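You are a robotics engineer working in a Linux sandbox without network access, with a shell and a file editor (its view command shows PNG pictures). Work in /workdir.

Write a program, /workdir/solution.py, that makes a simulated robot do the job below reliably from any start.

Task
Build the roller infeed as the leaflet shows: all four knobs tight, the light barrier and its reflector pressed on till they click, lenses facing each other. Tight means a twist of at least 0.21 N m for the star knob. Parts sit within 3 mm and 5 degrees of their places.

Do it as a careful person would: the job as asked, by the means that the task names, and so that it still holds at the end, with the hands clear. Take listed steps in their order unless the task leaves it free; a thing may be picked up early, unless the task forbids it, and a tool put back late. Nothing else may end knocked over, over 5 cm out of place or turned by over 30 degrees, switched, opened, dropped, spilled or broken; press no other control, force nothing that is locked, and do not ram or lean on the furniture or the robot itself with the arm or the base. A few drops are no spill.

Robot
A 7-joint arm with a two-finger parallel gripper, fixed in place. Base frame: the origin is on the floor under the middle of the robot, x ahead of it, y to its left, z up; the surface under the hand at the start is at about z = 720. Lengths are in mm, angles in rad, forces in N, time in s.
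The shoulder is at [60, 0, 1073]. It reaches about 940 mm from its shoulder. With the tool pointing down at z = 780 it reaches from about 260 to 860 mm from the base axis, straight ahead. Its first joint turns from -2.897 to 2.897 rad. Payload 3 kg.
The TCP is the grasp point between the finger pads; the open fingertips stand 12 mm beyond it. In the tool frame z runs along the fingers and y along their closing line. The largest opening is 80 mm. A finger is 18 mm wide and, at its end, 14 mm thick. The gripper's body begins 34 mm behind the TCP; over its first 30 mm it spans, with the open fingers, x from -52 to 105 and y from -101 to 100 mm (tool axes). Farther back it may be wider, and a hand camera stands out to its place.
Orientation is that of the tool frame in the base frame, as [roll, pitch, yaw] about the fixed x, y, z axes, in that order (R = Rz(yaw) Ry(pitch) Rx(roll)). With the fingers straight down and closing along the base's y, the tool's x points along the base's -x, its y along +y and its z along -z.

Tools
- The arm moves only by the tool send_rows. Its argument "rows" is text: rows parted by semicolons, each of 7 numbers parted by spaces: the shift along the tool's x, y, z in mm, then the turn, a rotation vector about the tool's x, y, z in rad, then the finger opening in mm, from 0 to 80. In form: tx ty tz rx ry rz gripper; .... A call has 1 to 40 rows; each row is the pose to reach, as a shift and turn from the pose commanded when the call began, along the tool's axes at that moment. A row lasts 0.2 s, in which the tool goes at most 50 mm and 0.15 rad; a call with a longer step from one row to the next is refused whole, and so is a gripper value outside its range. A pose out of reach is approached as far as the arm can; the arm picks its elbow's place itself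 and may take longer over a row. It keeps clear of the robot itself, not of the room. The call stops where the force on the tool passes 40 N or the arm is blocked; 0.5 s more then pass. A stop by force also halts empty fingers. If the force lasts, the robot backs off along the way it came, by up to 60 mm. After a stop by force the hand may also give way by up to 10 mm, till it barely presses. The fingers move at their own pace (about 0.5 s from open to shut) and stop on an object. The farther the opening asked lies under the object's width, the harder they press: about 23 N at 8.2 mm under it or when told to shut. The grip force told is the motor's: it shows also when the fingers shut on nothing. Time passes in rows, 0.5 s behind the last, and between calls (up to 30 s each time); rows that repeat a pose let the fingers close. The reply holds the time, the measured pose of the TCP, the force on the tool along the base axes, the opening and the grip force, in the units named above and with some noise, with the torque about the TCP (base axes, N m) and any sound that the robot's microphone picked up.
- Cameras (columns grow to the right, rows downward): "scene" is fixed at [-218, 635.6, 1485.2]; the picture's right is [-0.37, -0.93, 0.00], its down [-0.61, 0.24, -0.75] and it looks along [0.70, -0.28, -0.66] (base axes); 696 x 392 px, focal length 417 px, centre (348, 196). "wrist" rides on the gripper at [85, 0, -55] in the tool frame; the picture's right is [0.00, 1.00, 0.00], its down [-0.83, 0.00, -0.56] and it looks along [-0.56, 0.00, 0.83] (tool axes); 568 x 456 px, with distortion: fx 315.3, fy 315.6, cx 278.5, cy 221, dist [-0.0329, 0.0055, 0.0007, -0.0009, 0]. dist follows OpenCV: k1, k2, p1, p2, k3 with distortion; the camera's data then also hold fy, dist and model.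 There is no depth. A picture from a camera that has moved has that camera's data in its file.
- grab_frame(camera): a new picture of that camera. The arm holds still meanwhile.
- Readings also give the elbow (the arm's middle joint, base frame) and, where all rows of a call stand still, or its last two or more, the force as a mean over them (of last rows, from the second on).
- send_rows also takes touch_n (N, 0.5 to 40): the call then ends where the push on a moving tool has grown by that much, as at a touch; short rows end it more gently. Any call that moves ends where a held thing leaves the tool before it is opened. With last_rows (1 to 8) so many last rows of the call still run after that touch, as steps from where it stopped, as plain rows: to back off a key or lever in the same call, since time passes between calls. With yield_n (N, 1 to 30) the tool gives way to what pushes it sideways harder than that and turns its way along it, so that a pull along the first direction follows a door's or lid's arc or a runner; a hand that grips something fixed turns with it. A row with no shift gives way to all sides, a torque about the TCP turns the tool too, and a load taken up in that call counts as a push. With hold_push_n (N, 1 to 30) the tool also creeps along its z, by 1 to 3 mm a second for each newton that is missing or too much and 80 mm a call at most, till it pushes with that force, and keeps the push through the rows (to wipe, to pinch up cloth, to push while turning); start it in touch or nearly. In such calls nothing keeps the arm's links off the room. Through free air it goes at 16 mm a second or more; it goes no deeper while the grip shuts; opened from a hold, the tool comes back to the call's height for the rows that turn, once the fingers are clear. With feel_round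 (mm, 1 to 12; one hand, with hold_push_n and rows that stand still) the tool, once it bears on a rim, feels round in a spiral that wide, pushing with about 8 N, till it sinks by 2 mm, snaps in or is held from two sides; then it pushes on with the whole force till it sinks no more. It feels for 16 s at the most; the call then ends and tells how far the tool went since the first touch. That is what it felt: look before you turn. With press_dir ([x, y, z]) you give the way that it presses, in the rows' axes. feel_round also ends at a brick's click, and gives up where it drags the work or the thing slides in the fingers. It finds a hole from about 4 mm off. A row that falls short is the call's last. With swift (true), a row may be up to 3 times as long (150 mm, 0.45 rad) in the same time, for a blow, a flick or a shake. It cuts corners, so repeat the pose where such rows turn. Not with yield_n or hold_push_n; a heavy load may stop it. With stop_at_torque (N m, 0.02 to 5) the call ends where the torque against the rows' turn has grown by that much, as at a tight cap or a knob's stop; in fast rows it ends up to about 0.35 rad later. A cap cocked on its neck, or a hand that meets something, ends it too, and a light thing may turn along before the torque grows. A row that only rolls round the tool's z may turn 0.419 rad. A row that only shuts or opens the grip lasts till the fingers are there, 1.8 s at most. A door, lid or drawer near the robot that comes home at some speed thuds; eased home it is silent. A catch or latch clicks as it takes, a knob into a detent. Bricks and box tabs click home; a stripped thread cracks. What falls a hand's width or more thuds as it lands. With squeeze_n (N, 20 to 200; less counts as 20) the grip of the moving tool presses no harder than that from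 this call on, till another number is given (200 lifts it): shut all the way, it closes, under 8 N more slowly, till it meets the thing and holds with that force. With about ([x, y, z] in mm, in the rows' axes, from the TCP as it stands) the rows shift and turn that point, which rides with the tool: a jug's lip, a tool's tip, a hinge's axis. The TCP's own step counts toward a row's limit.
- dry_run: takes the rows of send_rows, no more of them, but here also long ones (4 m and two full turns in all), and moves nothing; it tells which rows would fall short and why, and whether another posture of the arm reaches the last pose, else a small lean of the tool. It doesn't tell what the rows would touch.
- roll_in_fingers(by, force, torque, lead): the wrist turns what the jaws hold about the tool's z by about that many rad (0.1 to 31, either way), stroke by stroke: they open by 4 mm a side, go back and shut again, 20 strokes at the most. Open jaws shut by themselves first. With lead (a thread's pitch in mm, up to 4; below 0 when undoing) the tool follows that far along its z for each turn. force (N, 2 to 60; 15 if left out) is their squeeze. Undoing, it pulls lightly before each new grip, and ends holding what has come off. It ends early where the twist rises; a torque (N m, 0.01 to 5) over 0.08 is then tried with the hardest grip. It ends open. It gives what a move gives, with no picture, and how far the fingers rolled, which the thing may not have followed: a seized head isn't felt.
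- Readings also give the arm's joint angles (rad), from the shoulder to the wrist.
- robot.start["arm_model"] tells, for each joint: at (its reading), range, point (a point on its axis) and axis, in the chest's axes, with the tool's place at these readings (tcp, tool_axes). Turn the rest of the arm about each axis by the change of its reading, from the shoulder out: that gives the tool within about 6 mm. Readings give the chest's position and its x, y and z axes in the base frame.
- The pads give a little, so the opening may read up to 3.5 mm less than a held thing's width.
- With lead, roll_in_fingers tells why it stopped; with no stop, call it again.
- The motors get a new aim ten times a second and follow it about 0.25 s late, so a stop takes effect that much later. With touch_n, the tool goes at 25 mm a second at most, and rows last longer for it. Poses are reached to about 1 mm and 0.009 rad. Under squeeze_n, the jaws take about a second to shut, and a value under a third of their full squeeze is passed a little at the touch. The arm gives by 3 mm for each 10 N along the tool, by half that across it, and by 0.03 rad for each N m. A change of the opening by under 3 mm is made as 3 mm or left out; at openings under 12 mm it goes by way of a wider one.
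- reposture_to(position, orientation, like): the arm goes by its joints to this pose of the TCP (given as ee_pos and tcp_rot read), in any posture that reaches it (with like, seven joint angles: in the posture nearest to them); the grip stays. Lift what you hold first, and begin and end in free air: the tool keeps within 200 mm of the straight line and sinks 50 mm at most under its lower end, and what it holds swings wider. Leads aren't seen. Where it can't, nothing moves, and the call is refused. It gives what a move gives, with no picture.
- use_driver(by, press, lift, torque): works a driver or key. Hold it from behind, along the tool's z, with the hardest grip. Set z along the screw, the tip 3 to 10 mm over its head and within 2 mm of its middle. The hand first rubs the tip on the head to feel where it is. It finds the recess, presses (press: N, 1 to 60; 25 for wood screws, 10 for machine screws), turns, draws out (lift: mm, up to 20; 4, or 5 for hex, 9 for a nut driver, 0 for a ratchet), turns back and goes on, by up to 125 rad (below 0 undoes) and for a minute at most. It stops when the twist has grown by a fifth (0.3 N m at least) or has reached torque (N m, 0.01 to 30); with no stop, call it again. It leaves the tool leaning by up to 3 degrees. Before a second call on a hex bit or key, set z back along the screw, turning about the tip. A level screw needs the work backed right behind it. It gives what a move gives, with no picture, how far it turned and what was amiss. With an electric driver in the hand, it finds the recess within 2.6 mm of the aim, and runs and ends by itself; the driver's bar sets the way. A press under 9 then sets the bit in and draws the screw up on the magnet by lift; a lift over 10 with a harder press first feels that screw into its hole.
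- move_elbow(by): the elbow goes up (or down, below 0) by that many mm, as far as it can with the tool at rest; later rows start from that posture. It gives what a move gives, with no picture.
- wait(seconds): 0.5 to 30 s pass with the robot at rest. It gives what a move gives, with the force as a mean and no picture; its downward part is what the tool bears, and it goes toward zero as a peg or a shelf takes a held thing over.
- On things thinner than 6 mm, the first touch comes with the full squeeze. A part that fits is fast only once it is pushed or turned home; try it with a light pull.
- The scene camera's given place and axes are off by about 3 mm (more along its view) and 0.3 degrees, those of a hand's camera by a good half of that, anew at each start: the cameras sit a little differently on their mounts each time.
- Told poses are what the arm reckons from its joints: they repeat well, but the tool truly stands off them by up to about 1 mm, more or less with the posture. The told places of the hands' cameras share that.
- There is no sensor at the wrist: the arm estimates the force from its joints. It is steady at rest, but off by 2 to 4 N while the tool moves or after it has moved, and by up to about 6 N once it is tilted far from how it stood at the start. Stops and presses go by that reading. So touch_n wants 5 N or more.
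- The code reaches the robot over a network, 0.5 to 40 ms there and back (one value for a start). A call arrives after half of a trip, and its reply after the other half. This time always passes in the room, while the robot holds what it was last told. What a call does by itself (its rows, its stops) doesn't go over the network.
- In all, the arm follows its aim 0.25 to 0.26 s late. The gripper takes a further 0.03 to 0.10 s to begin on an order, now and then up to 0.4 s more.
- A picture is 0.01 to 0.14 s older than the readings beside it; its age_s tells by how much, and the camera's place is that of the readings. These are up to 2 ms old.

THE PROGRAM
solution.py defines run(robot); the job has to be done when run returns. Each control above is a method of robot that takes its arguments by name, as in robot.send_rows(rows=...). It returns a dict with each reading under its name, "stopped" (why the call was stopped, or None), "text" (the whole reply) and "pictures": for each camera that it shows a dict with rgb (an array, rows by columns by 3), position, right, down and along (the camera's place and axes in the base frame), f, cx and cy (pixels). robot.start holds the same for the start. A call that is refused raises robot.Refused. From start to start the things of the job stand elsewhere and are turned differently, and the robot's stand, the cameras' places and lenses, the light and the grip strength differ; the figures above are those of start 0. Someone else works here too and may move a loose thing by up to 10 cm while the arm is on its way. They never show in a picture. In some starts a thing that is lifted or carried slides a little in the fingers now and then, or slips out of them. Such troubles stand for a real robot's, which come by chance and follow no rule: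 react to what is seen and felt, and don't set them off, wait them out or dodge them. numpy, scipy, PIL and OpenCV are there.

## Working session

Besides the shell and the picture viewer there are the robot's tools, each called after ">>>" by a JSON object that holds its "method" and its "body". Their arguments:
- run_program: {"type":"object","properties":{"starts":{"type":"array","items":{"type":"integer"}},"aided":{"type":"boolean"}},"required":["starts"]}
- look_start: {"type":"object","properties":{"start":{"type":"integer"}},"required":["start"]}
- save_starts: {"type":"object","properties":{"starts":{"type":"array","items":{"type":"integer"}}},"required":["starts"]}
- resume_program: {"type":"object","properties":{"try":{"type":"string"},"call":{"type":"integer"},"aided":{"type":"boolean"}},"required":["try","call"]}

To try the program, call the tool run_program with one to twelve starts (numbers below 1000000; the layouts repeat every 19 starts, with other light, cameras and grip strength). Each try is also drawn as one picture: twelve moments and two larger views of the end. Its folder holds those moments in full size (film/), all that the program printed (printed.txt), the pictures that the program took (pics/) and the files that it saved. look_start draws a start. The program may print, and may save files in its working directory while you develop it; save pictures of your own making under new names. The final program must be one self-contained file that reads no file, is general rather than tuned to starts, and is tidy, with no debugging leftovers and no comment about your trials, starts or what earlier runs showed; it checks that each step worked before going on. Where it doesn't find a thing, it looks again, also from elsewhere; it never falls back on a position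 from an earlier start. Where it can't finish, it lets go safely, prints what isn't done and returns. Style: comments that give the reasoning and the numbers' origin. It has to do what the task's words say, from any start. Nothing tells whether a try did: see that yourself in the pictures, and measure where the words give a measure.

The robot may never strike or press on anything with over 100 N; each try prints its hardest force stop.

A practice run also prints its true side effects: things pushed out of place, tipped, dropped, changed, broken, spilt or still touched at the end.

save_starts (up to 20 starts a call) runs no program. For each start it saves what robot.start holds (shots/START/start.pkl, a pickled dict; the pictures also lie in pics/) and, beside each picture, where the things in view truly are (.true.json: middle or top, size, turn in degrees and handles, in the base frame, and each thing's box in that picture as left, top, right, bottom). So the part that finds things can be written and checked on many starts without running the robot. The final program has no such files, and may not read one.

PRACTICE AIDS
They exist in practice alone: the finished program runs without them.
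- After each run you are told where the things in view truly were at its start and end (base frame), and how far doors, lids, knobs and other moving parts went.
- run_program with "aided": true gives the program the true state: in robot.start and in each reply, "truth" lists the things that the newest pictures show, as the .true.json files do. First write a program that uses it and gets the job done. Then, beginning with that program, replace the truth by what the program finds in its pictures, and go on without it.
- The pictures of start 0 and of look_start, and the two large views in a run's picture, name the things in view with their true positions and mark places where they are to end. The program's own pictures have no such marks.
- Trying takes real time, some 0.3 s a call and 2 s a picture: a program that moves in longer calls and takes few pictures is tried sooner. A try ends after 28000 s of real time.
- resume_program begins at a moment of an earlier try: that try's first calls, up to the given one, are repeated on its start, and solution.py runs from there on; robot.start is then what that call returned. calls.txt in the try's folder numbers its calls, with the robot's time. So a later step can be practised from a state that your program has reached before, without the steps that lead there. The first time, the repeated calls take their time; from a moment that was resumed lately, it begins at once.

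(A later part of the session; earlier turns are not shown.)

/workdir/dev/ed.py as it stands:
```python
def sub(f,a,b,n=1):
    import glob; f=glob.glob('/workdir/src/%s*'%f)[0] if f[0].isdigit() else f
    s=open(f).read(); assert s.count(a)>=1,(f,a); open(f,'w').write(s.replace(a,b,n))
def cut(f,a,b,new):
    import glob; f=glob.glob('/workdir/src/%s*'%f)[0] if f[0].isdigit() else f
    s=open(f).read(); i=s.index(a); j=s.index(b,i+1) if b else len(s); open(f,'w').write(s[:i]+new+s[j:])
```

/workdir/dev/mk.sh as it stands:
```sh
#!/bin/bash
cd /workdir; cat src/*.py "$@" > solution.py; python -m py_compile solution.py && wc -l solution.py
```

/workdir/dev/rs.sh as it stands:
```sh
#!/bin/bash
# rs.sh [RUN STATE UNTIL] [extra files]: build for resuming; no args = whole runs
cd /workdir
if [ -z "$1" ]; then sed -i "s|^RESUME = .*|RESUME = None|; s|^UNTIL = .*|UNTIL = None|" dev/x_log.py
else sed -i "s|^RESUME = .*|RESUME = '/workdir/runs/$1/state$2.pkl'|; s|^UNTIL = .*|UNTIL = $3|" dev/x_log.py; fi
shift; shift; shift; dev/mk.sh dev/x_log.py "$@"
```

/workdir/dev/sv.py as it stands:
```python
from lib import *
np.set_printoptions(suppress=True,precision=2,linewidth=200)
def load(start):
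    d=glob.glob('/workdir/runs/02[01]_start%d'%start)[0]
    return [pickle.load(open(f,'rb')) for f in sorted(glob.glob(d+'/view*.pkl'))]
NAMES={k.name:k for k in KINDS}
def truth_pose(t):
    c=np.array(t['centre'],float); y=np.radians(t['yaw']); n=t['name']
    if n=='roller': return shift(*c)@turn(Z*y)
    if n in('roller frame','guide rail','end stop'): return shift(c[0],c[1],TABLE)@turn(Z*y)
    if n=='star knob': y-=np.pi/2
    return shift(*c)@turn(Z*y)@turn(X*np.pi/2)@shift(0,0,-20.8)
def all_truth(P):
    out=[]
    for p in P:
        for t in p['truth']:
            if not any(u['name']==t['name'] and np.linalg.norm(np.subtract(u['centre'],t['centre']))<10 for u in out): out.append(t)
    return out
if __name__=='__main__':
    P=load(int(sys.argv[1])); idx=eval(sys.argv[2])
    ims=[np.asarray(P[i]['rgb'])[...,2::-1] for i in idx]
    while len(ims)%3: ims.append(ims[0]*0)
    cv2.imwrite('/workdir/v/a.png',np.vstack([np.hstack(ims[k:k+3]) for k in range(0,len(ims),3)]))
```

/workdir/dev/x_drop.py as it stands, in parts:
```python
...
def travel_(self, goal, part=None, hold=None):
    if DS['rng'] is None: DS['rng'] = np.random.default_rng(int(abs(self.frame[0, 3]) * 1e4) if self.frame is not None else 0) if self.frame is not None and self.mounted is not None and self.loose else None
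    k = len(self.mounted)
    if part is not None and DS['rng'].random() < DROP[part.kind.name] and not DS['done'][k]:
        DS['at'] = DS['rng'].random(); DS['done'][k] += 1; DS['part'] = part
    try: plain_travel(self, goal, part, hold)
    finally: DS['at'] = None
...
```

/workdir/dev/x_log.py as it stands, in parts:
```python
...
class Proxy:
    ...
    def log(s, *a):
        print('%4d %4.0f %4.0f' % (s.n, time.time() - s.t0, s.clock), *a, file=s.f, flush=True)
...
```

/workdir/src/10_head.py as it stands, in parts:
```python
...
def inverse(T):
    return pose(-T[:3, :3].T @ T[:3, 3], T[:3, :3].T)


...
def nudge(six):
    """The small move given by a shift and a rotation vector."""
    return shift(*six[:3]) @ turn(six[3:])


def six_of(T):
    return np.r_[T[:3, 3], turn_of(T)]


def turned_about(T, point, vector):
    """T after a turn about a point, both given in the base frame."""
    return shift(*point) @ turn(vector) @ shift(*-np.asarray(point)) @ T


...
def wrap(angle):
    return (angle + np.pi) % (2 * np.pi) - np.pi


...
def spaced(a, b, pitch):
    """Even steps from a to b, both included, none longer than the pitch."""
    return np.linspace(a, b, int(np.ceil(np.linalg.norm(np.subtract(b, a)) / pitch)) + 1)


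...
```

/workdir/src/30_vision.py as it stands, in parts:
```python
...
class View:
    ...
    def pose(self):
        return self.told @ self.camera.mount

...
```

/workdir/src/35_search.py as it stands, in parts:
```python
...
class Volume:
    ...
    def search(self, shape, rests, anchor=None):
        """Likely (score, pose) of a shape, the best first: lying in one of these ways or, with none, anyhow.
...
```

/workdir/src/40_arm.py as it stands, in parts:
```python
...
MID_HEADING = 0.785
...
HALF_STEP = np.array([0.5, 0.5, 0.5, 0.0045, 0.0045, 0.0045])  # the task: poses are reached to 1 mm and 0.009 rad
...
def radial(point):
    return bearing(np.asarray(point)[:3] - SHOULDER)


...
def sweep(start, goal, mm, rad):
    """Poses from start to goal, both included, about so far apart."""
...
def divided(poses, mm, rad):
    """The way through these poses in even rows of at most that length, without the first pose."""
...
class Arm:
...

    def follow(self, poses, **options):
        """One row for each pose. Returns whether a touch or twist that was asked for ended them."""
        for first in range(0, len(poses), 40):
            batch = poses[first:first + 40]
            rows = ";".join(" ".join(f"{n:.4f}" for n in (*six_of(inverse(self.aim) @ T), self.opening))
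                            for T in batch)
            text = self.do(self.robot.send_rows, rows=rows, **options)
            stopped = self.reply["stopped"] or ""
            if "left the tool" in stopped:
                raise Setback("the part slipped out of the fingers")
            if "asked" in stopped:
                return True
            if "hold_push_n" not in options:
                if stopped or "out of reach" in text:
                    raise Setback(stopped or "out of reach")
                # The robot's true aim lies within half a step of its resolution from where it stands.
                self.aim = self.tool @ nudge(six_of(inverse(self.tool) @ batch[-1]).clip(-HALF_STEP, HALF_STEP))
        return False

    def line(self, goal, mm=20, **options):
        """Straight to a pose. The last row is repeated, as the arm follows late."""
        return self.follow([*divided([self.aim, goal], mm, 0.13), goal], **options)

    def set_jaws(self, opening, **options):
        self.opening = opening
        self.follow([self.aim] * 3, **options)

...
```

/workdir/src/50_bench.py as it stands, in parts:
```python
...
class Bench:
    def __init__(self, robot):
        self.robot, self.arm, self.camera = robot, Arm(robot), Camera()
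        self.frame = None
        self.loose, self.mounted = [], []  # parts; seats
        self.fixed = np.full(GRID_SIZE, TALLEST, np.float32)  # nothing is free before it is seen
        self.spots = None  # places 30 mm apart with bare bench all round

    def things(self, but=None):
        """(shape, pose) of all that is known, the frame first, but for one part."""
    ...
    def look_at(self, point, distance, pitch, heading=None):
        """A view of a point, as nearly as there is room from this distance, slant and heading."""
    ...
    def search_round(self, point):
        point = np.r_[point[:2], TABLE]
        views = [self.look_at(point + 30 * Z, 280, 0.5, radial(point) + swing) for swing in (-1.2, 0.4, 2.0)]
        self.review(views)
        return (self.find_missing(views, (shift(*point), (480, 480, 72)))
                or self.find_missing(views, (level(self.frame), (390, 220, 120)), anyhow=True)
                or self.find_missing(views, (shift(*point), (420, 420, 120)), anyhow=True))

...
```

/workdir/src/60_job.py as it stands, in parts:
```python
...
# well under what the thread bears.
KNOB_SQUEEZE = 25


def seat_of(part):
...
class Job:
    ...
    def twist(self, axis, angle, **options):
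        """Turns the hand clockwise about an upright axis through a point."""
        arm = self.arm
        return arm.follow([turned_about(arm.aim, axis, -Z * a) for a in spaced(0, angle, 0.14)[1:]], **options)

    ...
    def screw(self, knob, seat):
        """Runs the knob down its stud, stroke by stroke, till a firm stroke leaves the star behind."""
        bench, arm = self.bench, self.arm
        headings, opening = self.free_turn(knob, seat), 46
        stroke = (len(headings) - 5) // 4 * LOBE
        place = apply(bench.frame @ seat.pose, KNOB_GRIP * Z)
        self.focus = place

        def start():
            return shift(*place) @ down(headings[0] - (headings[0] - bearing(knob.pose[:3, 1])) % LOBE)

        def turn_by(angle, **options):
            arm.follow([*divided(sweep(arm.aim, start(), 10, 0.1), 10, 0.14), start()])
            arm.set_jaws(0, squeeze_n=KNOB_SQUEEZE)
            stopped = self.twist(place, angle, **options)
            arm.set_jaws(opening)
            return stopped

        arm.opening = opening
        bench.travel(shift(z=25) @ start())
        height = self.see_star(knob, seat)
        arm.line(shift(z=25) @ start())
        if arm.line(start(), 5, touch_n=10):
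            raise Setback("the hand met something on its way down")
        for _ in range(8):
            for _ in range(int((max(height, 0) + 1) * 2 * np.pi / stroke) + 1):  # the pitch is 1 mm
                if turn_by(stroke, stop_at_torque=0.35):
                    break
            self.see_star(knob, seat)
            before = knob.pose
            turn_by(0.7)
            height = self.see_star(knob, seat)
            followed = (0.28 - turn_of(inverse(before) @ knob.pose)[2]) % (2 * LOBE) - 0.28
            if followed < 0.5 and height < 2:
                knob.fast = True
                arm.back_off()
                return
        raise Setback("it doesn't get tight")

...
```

```bash
cd /workdir && python - <<'EOF'
import glob,re
for d in sorted(glob.glob('runs/03[016]*')):
    out=[]; cur=None
    for l in open(d+'/log.txt'):
        if '=== FILL' in l:
            cur=[] if 'knob' in l else None
            if cur is not None: out.append(cur)
        elif cur is not None:
            if 'stop_at_torque' in l:
                tz=re.search(r'Tz ([-\d.]+)',l)[1]
                if 'torque grew' in l: cur.append('T'+tz)
                else: cur.append('.')
            elif 'see_star' in l:
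                m=re.search(r'-> ([-\d.]+).*?yaw (\d+)',l)
                if m: cur.append('[%.1f,%s]'%(float(m[1]),m[2]))
    print(d[5:],' | '.join(''.join(c) for c in out))
EOF
```

```text
030_start0 
030_start12 [5.2,5].........................T-0.29[-0.1,3][0.1,67] | [4.7,31].........T-0.22[-0.1,48][0.0,31] | [5.5,43].........T-0.14[0.2,57][0.5,42] | 
030_start13 [5.2,2].........T-0.24[0.3,8][0.2,2] | [5.0,25].......T-0.08[1.8,28][1.7,60]..T-0.52[0.6,28][0.2,22] | [5.2,38]..T-0.08[3.7,13][3.8,45]......T-0.3[0.4,55][0.2,38] | [5.3,20]......T-0.29[1.8,39][2.0,71]...T-0.34[0.4,26][0.3,19]
030_start14 [5.3,14].........T-0.07[0.3,21][0.0,12] | [5.0,2].........T-0.32[0.1,3][0.1,72] | [5.3,18]........T0.12[1.2,28][1.1,60].T-0.55[0.3,16][0.8,15] | [5.3,40].........T-0.45[0.6,49][0.2,35]
030_start15 [5.4,12].........T-0.1[0.5,19][0.3,9] | [5.0,37].........T-0.07[0.3,45][0.1,33] | [4.9,52].........T0.12[0.3,1][0.1,49] | [5.0,38].........T-0.21[0.2,51][-0.0,33]
030_start16 [5.0,47]..........T-0.35[0.2,50][-0.1,44] | [4.9,37].........T-0.37[-0.1,42][-0.1,31] | [4.6,50].........T-0.25[-0.4,58][0.1,45] | [4.4,37].........T-0.19[0.1,47][-0.2,7]T-0.25[-0.5,43][-0.1,29]
030_start17 [5.2,20]...............................T-0.04[2.1,23][1.8,55]....................T-0.35[-0.1,51][-0.0,41] | [5.2,34]......T-0.15[1.9,12][1.6,44]...T-0.42[0.0,42][-0.0,34] | [5.0,14].T-0.13[4.9,48][4.8,9]........T-0.16[0.6,46][0.7,19] | [5.3,35].........T-0.22[0.4,42][0.7,34]
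030_start18 [4.9,2].........T-0.04[0.6,27][0.1,1] | [4.5,29]..........T-0.43[-0.1,31][0.0,23] | [4.9,3].........T-0.2[0.2,15][-0.1,72] | [4.6,25].........T-0.2[0.2,33][-0.2,21]
031_start0 [5.4,2].........T-0.05[0.4,15][0.4,71] | [5.3,63].........T-0.24[0.2,69][0.4,59] | [4.6,39]..........T-0.09[0.1,46][0.2,34] | 
031_start12 [4.9,6].........T-0.24[-0.2,15][0.1,5] | [5.4,31].........T-0.15[-0.2,39][-0.0,29] | [5.0,6].........T-0.08[0.2,19][0.2,6] | [5.3,29].........T-0.25[0.2,32][0.2,26]
031_start13 
031_start14 [5.6,50]..T-0.03[4.0,3][4.0,35].T0.03[3.5,35][3.5,67]......T-0.11[0.5,58][0.2,48] | [4.5,4]..........T-0.32[0.4,1][0.2,72] | [5.5,53].T0.08[4.6,64][4.5,25].......T-0.42[0.5,64][0.5,51] | [5.2,40].........T-0.37[0.5,50][0.4,36]
031_start96 [5.1,35].........T-0.23[0.2,49][0.3,37] | [5.0,22].........T-0.33[0.2,26][0.5,20] | [5.0,1]..........T-0.19[0.5,21][0.4,3] | [5.4,20].........T-0.16[0.2,32][0.5,21]
031_start97 
031_start98 [5.3,5]..........T-0.23[0.5,61][0.2,46] | [4.9,65].........T-0.26[0.2,0][-0.1,61] | [5.1,42].........T-0.39[0.3,52][0.1,36] | [4.8,26].........T-0.22[-0.4,36][0.1,22]
031_start99 [5.2,13]..T0.13[4.5,35][4.0,66].....T0.09[1.3,8][1.1,40].T-0.15[0.2,27][0.2,10] | [4.7,37].........T-0.21[0.8,54][0.2,33] | [5.0,16].........T-0.02[0.4,32][-0.0,13] | [4.7,33].........T-0.28[0.2,43][0.1,29]
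036_start100 [4.9,46].........T-0.35[0.2,60][0.1,48] | [4.7,68].........T-0.24[0.4,5][-0.2,70] | [4.7,50].........T-0.49[0.3,60][0.4,53] | [4.8,33].........T-0.47[0.4,44][0.4,35]
036_start101 [4.8,43].........T0.09[0.1,55][0.1,48] | [5.0,68]...........T-0.04[0.4,1][0.1,69] | [4.9,46]..........T-0.25[0.0,49][0.1,47] | [5.0,65]..........T-0.04[0.3,8][0.2,67]
036_start102 
036_start103 [4.8,48].........T-0.21[0.1,55][0.1,45] | [4.9,34]...T-0.07[3.6,30][3.2,62]......T-0.3[0.1,46][0.0,29] | [5.2,11]....T-0.13[3.5,10][3.1,41].....T-0.38[0.4,29][0.4,9] | [5.3,66].........T-0.21[0.4,11][0.3,63]
036_start104 [5.3,9]..........T0.02[0.2,21][0.3,6] | [4.7,70]..........T-0.31[-0.1,69][-0.1,65] | [5.3,41].........T-0.06[0.7,63][0.5,41] | [5.0,63].............[1.2,10][1.1,60]
036_start105 
036_start106 [5.4,5]......T0.0[2.3,49][2.2,8]...T-0.2[0.1,17][0.3,9] | [5.3,30].........T-0.1[0.3,42][0.6,33] | [5.8,43]..........T-0.13[0.9,47][0.8,46] | 
036_start107 [5.0,40].........T-0.21[-0.3,56][0.1,45] | [4.4,67].........T-0.2[-0.4,10][-0.2,69] | [4.7,6].........T-0.13[-0.1,24][-0.4,9] | 
```

```bash
cd /workdir && ls runs/036_start104 | head -30; grep -n "FILL seat12" runs/036_start104/log.txt; awk '/FILL seat12/{f=1} /FILL seat13/{f=0} f' runs/036_start104/log.txt | grep -E "stop_at|see_star|start_thread|lower|DROP|free_turn|see_hold|frame_in" | cut -c1-230 | tail -32
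```

```text
calls.txt
film
film.png
log.txt
pics
printed.txt
solution.py
state00.pkl
state01.pkl
state02.pkl
state03.pkl
state04.pkl
state05.pkl
state06.pkl
state07.pkl
state08.pkl
state09.pkl
state10.pkl
state11.pkl
state12.pkl
state13.pkl
state14.pkl
views.pkl
1047: 706 1256 1476 === FILL seat12 star knob
 751 1378 1592 see_hold [v751] -> None [Fit(0.60/134) Fit(0.74/133)]x2 slid [ 0.73 -0.41 -1.05  0.01 -0.06 -0.01] truth off [ 0.4 -0.1  0.2] yaw -135.0 tilt 3
 753 1379 1594 see_hold [v753] -> None [Fit(0.76/132) Fit(0.75/132)]x2 slid [ 0.02  0.04  0.01 -0.    0.   -0.  ] truth off [ 0.3 -0.9  0.5] yaw -135.0 tilt 0
 755 1381 1597 lower [[  70.   -560.    720.      0.      0.      1.07] 1.50] -> None  off [-0.8   0.1   0.75 -0.01 -0.    0.  ]
 767 1394 1614 free_turn [star knob@[  70.  -560.3  740.7] seat12] -> [1.41 1.26 1.10 0.94]  25
 769 1400 1620 see_hold [v769] -> None [Fit(0.68/131) Fit(0.79/135)]x9 slid [ 1.17 -0.52 -0.48  0.    0.01 -0.  ] truth off [-0.5 -1.7  0.4] yaw 9.0 tilt 0
 769 1402 1620 frame_in [v769] -> [ 305.88 -553.26  720.36   -0.     -0.01   -2.36] [Fit(0.74/960) Fit(0.74/960)]x1 d [-0.11  0.1   0.38  2.12 -1.5   0.  ]
 771 1404 1623 see_hold [v771] -> None [Fit(0.75/137) Fit(0.78/134)]x2 slid [ 0.11 -0.12  0.03 -0.   -0.    0.  ] truth off [-0.7 -0.6 -0.4] yaw 9.0 tilt 1
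 771 1406 1623 frame_in [v771] -> [ 305.71 -553.45  720.37   -0.     -0.01   -2.36] [Fit(0.73/943) Fit(0.73/943)]x1 d [ 0.15  0.12  0.39  1.95 -2.32 -0.02]
 773 1408 1626 lower [[ 229.12 -520.6   770.14   -0.     -0.01   -2.67] 6.50] -> None  off [ 0.5  -0.02  5.7   0.    0.    0.  ]
 775 1416 1633 start_thread [[ 229.12 -520.6   770.14   -0.     -0.01   -2.67] [1.41 1.26 1.10 0.94]] -> True  
 778 1420 1637 free_turn [star knob@[ 228.9 -520.5  796.1] seat12] -> [1.41 1.26 1.10 0.94]  25
 780 1425 1644 see_star [star knob@[ 229.  -520.7  795.5] seat12] -> 5.00 [Fit(0.79/132) Fit(0.76/131)]x6 yaw 63 truth off [ 2.  -0.7 -0.5] yaw 153.0 tilt 0
 785 1433 1655   . send 23 {'stop_at_torque': 0.35} [228.2, -520.4, 811.7] F [-4.9, 1.9, 1.7] Tz 0.07 gap 31.2 q3 -0.23 
 789 1443 1669   . send 23 {'stop_at_torque': 0.35} [228.0, -520.1, 811.8] F [-8.4, 3.0, 3.4] Tz 0.01 gap 31.2 q3 -0.24 
 793 1453 1683   . send 23 {'stop_at_torque': 0.35} [228.0, -521.0, 811.5] F [-11.4, 3.1, 2.2] Tz 0.13 gap 31.2 q3 -0.25 
 797 1464 1698   . send 23 {'stop_at_torque': 0.35} [227.7, -519.1, 812.0] F [-16.5, -0.8, 1.8] Tz -0.06 gap 30.8 q3 -0.25 
 801 1475 1713   . send 23 {'stop_at_torque': 0.35} [227.1, -519.5, 811.2] F [-18.9, -3.3, 1.2] Tz 0.04 gap 30.3 q3 -0.26 
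 805 1487 1728   . send 23 {'stop_at_torque': 0.35} [226.3, -524.7, 811.0] F [-17.7, 4.7, 0.9] Tz 0.06 gap 30.3 q3 -0.27 
 809 1498 1744   . send 23 {'stop_at_torque': 0.35} [227.0, -520.9, 811.9] F [-22.2, 7.7, 5.7] Tz -0.17 gap 30.3 q3 -0.27 
 813 1512 1759   . send 23 {'stop_at_torque': 0.35} [226.8, -520.9, 811.2] F [-22.0, 6.2, 4.6] Tz -0.05 gap 30.3 q3 -0.28 
 817 1523 1773   . send 23 {'stop_at_torque': 0.35} [226.9, -521.3, 810.8] F [-24.7, 4.8, 2.8] Tz -0.04 gap 30.3 q3 -0.28 
 821 1535 1787   . send 23 {'stop_at_torque': 0.35} [226.7, -523.2, 811.2] F [-23.6, 5.7, 1.7] Tz -0.03 gap 30.3 q3 -0.30 
 825 1548 1801   . send 23 {'stop_at_torque': 0.35} [226.7, -523.7, 811.4] F [-25.1, 8.2, 3.8] Tz -0.02 gap 30.3 q3 -0.33 
 829 1560 1816   . send 23 {'stop_at_torque': 0.35} [227.2, -522.2, 811.7] F [-25.3, 4.3, 1.6] Tz -0.02 gap 30.3 q3 -0.34 
 833 1573 1829   . send 23 {'stop_at_torque': 0.35} [226.9, -523.0, 811.5] F [-24.9, 7.9, 2.8] Tz 0.02 gap 30.3 q3 -0.34 
 835 1575 1831 see_star [star knob@[ 228.5 -521.   791.8] seat12] -> 1.25 [Fit(0.79/155) Fit(0.79/154)]x6 yaw 10 truth off [-0.5 -1.  -0.2] yaw 28.0 tilt 0
 840 1583 1842 see_star [star knob@[ 228.8 -521.1  791.6] seat12] -> 1.10 [Fit(0.77/154) Fit(0.77/155)]x6 yaw 60 truth off [ 0.8 -2.1 -0.4] yaw 78.0 tilt 0
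```

```bash
cd /workdir && awk '$1>=773 && $1<=842' runs/036_start104/log.txt | grep "  \. " | cut -c1-150 | sed -e "s/{'stop_at_torque': 0.35}/T/; s/{'squeeze_n': 25}/S/" | awk '{$2="";$3="";print}' | head -48; cd dev; python rv.py 036_start104 "[780,835,840]" 1.15
```

```text
773   . send 9 {'touch_n': 6} [228.1, -519.3, 814.6] F [0.5, 1.1, 0.6] Tz 0.04 gap 31.2 q3 0.51 stopped in row 4: the force on the tool ch
774   . send 3 S [228.1, -519.3, 814.6] F [1.0, 1.1, 0.1] Tz 0.05 gap 31.2 q3 0.51
775   . send 27 [227.5, -521.4, 814.2] F [-4.6, 1.3, -0.6] Tz -0.01 gap 31.2 q3 -0.23
776   . send 3 [227.4, -521.4, 814.2] F [0.2, 0.2, 0.8] Tz -0.02 gap 47.2 q3 -0.23
777   . send 6 [229.8, -522.2, 849.4] F [1.0, 0.1, -1.1] Tz -0.09 gap 47.2 q3 -0.27
779   . send 28 [229.4, -520.5, 836.4] F [1.3, -0.3, 0.0] Tz 0.07 gap 47.2 q3 0.27
781   . send 6 [229.5, -520.7, 836.6] F [1.1, -0.4, 0.2] Tz 0.1 gap 47.2 q3 0.40
782   . send 6 {'touch_n': 10} [229.8, -519.8, 811.9] F [2.1, -0.6, 1.5] Tz -0.02 gap 47.2 q3 0.36
783   . send 2 [229.2, -520.8, 812.1] F [0.9, 0.2, 0.3] Tz -0.05 gap 47.2 q3 0.36
784   . send 3 S [228.0, -520.5, 812.1] F [-2.7, 0.0, 1.1] Tz 0.0 gap 31.2 q3 0.36
785   . send 23 T [228.2, -520.4, 811.7] F [-4.9, 1.9, 1.7] Tz 0.07 gap 31.2 q3 -0.23
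786   . send 3 [228.1, -520.4, 811.6] F [0.9, -0.3, 1.1] Tz 0.03 gap 46.2 q3 -0.23
787   . send 24 [230.7, -521.1, 812.3] F [0.5, -0.2, 0.7] Tz -0.07 gap 46.2 q3 0.36
788   . send 3 S [228.1, -521.0, 812.1] F [-6.1, -0.1, 1.9] Tz -0.07 gap 31.2 q3 0.35
789   . send 23 T [228.0, -520.1, 811.8] F [-8.4, 3.0, 3.4] Tz 0.01 gap 31.2 q3 -0.24
790   . send 3 [228.0, -520.1, 811.8] F [0.9, -0.8, 0.2] Tz 0.04 gap 46.2 q3 -0.24
791   . send 24 [232.4, -521.0, 812.0] F [0.6, 0.2, 0.1] Tz -0.09 gap 46.2 q3 0.35
792   . send 3 S [227.8, -520.2, 811.9] F [-10.0, 5.0, 4.4] Tz -0.12 gap 31.2 q3 0.34
793   . send 23 T [228.0, -521.0, 811.5] F [-11.4, 3.1, 2.2] Tz 0.13 gap 31.2 q3 -0.25
794   . send 3 [227.9, -521.0, 811.5] F [0.7, 0.3, -0.1] Tz 0.08 gap 46.2 q3 -0.25
795   . send 24 [234.1, -521.5, 812.3] F [0.3, 0.0, 1.0] Tz -0.25 gap 46.2 q3 0.34
796   . send 3 S [227.9, -522.2, 812.3] F [-13.0, 0.5, 1.2] Tz -0.08 gap 30.8 q3 0.34
797   . send 23 T [227.7, -519.1, 812.0] F [-16.5, -0.8, 1.8] Tz -0.06 gap 30.8 q3 -0.25
798   . send 3 [227.6, -519.1, 812.0] F [0.0, -0.3, 0.6] Tz -0.04 gap 45.8 q3 -0.25
799   . send 24 [235.9, -520.3, 811.7] F [-1.1, 2.5, -0.6] Tz -0.23 gap 46.4 q3 0.35
800   . send 3 S [228.8, -521.8, 811.8] F [-17.4, -1.5, 0.4] Tz -0.08 gap 30.3 q3 0.34
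801   . send 23 T [227.1, -519.5, 811.2] F [-18.9, -3.3, 1.2] Tz 0.04 gap 30.3 q3 -0.26
802   . send 3 [227.3, -519.4, 811.1] F [0.6, -1.4, 0.1] Tz 0.05 gap 46.4 q3 -0.26
803   . send 24 [236.5, -518.9, 812.0] F [-2.0, 2.2, 0.1] Tz -0.1 gap 46.8 q3 0.34
804   . send 3 S [229.6, -516.8, 811.6] F [-19.4, 10.3, 4.7] Tz -0.21 gap 30.3 q3 0.34
805   . send 23 T [226.3, -524.7, 811.0] F [-17.7, 4.7, 0.9] Tz 0.06 gap 30.3 q3 -0.27
806   . send 3 [226.2, -524.7, 811.0] F [2.0, -0.6, 0.9] Tz -0.02 gap 46.4 q3 -0.27
807   . send 24 [236.7, -521.9, 812.8] F [-3.5, 1.3, 1.0] Tz -0.03 gap 46.9 q3 0.33
808   . send 3 S [228.9, -520.7, 812.5] F [-19.1, 6.1, 2.4] Tz -0.09 gap 30.3 q3 0.33
809   . send 23 T [227.0, -520.9, 811.9] F [-22.2, 7.7, 5.7] Tz -0.17 gap 30.3 q3 -0.27
810   . send 3 [227.7, -521.2, 811.7] F [0.8, 0.2, 0.4] Tz -0.17 gap 46.4 q3 -0.27
811   . send 24 [237.1, -521.2, 811.7] F [-3.7, 3.1, 0.6] Tz -0.2 gap 47.2 q3 0.33
812   . send 3 S [229.1, -520.5, 811.6] F [-19.8, 8.7, 4.0] Tz -0.18 gap 30.3 q3 0.32
813   . send 23 T [226.8, -520.9, 811.2] F [-22.0, 6.2, 4.6] Tz -0.05 gap 30.3 q3 -0.28
814   . send 3 [226.6, -520.9, 811.2] F [0.9, 0.9, 1.2] Tz -0.11 gap 46.2 q3 -0.27
815   . send 24 [237.2, -521.4, 811.6] F [-4.7, 4.0, -0.3] Tz 0.03 gap 47.5 q3 0.32
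816   . send 3 S [229.1, -520.3, 811.6] F [-22.5, 9.4, 2.9] Tz -0.15 gap 30.3 q3 0.31
817   . send 23 T [226.9, -521.3, 810.8] F [-24.7, 4.8, 2.8] Tz -0.04 gap 30.3 q3 -0.28
818   . send 3 [227.5, -521.8, 811.0] F [1.3, -0.1, -0.1] Tz -0.06 gap 46.4 q3 -0.28
819   . send 24 [237.7, -520.0, 812.0] F [-5.1, 5.0, 0.2] Tz -0.21 gap 47.5 q3 0.33
820   . send 3 S [229.3, -518.6, 811.5] F [-22.9, 9.5, 3.1] Tz -0.11 gap 30.3 q3 0.32
821   . send 23 T [226.7, -523.2, 811.2] F [-23.6, 5.7, 1.7] Tz -0.03 gap 30.3 q3 -0.30
822   . send 3 [227.4, -523.4, 811.0] F [1.0, -0.4, -0.2] Tz -0.1 gap 46.4 q3 -0.30
```

View /workdir/v/a.png

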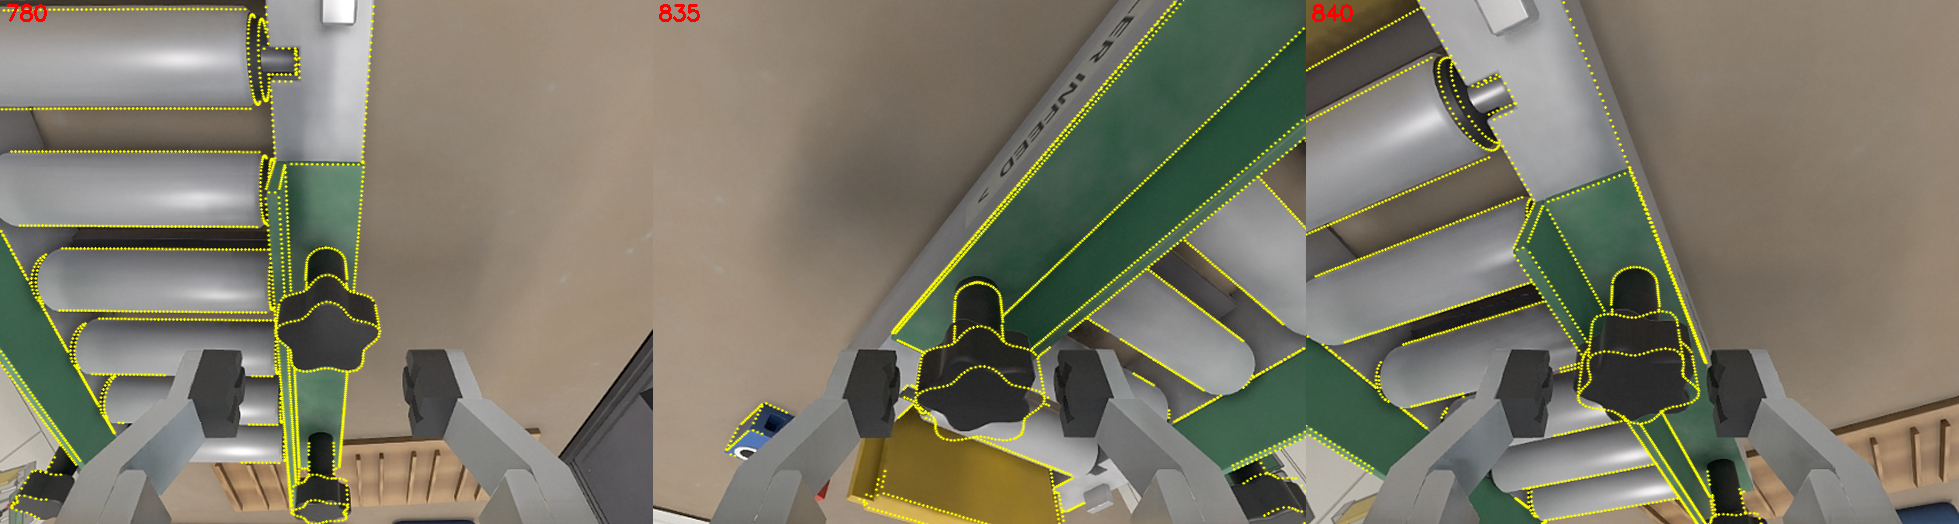

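```bash
cd /workdir/dev && cat > /tmp/e.py <<'EOF'
from ed import *
sub('40','''    def follow(self, poses, **options):
        """One row for each pose. Returns whether a touch or twist that was asked for ended them."""
''','''    def follow(self, poses, free=True, **options):
        """One row for each pose. Returns whether a touch or twist that was asked for ended them.

        The robot's true aim lies within half a step of its resolution from where it stands, but only
        if the hand is `free`: what it grips may hold it off its aim.
        """
''')
sub('40','''                # The robot's true aim lies within half a step of its resolution from where it stands.
                self.aim = self.tool @ nudge(six_of(inverse(self.tool) @ batch[-1]).clip(-HALF_STEP, HALF_STEP))
''','''                miss = six_of(inverse(self.tool) @ batch[-1])
                self.aim = self.tool @ nudge(miss.clip(-HALF_STEP, HALF_STEP) if free else miss)
''')
sub('40','self.follow([self.aim] * 3, **options)','self.follow([self.aim] * 3, free=False, **options)')
sub('60','''        return arm.follow([turned_about(arm.aim, axis, -Z * a) for a in spaced(0, angle, 0.14)[1:]], **options)''',
'''        rows = [turned_about(arm.aim, axis, -Z * a) for a in spaced(0, angle, 0.14)[1:]]
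        return arm.follow(rows, free=False, **options)''')
sub('60','''        """Runs the knob down its stud, stroke by stroke, till a firm stroke leaves the star behind."""
''','''        """Runs the knob down its stud, stroke by stroke, till the twist rises and a firm stroke leaves it behind."""
''')
sub('60','''            arm.follow([*divided(sweep(arm.aim, start(), 10, 0.1), 10, 0.14), start()])
''','''            arm.follow(divided(sweep(arm.aim, start(), 10, 0.1), 10, 0.14))
            arm.line(start())
''')
sub('60','''            for _ in range(int((max(height, 0) + 1) * 2 * np.pi / stroke) + 1):  # the pitch is 1 mm
                if turn_by(stroke, stop_at_torque=0.35):
                    break
''','''            strokes = int((max(height, 0) + 1) * 2 * np.pi / stroke) + 1  # the pitch is 1 mm
            twisted = any(turn_by(stroke, stop_at_torque=KNOB_TWIST) for _ in range(strokes))
''')
sub('60','if followed < 0.5 and height < 2:','if twisted and followed < 0.5 and height < 1.5:')
sub('60','''KNOB_SQUEEZE = 25
''','''KNOB_SQUEEZE = 25
KNOB_TWIST = 0.35  # N m: the task's 0.21, and what the arm's reading of it may be off by
''')
sub('50','''        self.spots = None  # places 30 mm apart with bare bench all round
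''','''        self.spots = None  # places 30 mm apart with bare bench all round
        self.swings = itertools.count(-1.2, 1.7)  # headings to search from; they never repeat
''')
sub('50','''        views = [self.look_at(point + 30 * Z, 280, 0.5, radial(point) + swing) for swing in (-1.2, 0.4, 2.0)]
''','''        swings = sorted(wrap(next(self.swings) - MID_HEADING) + MID_HEADING for _ in range(3))
        views = [self.look_at(point + 30 * Z, 280, 0.5, radial(point) + swing) for swing in swings]
''')
EOF
PYTHONPATH=. python /tmp/e.py; grep -n "seat12\|seat11" ../runs/036_start104/log.txt | grep FILL; grep -c . ../runs/036_start104/calls.txt
```

```text
905: 598 1067 1215 === FILL seat11 star knob
1047: 706 1256 1476 === FILL seat12 star knob
951
```

```bash
cd /workdir && sed -i "s/^DROP = .*/DROP = {'roller': 0.2, 'end stop': 0.4, 'guide rail': 0.3, 'star knob': 0.15, 'reflector': 0.25, 'light barrier': 0.25}/; s/DS\['at'\] = DS\['rng'\].random();/DS['at'] = DS['rng'].random() ** 0.5;/" dev/x_drop.py && dev/rs.sh >/dev/null && dev/mk.sh dev/x_drop.py dev/x_log.py
```

```text
2246 solution.py
```

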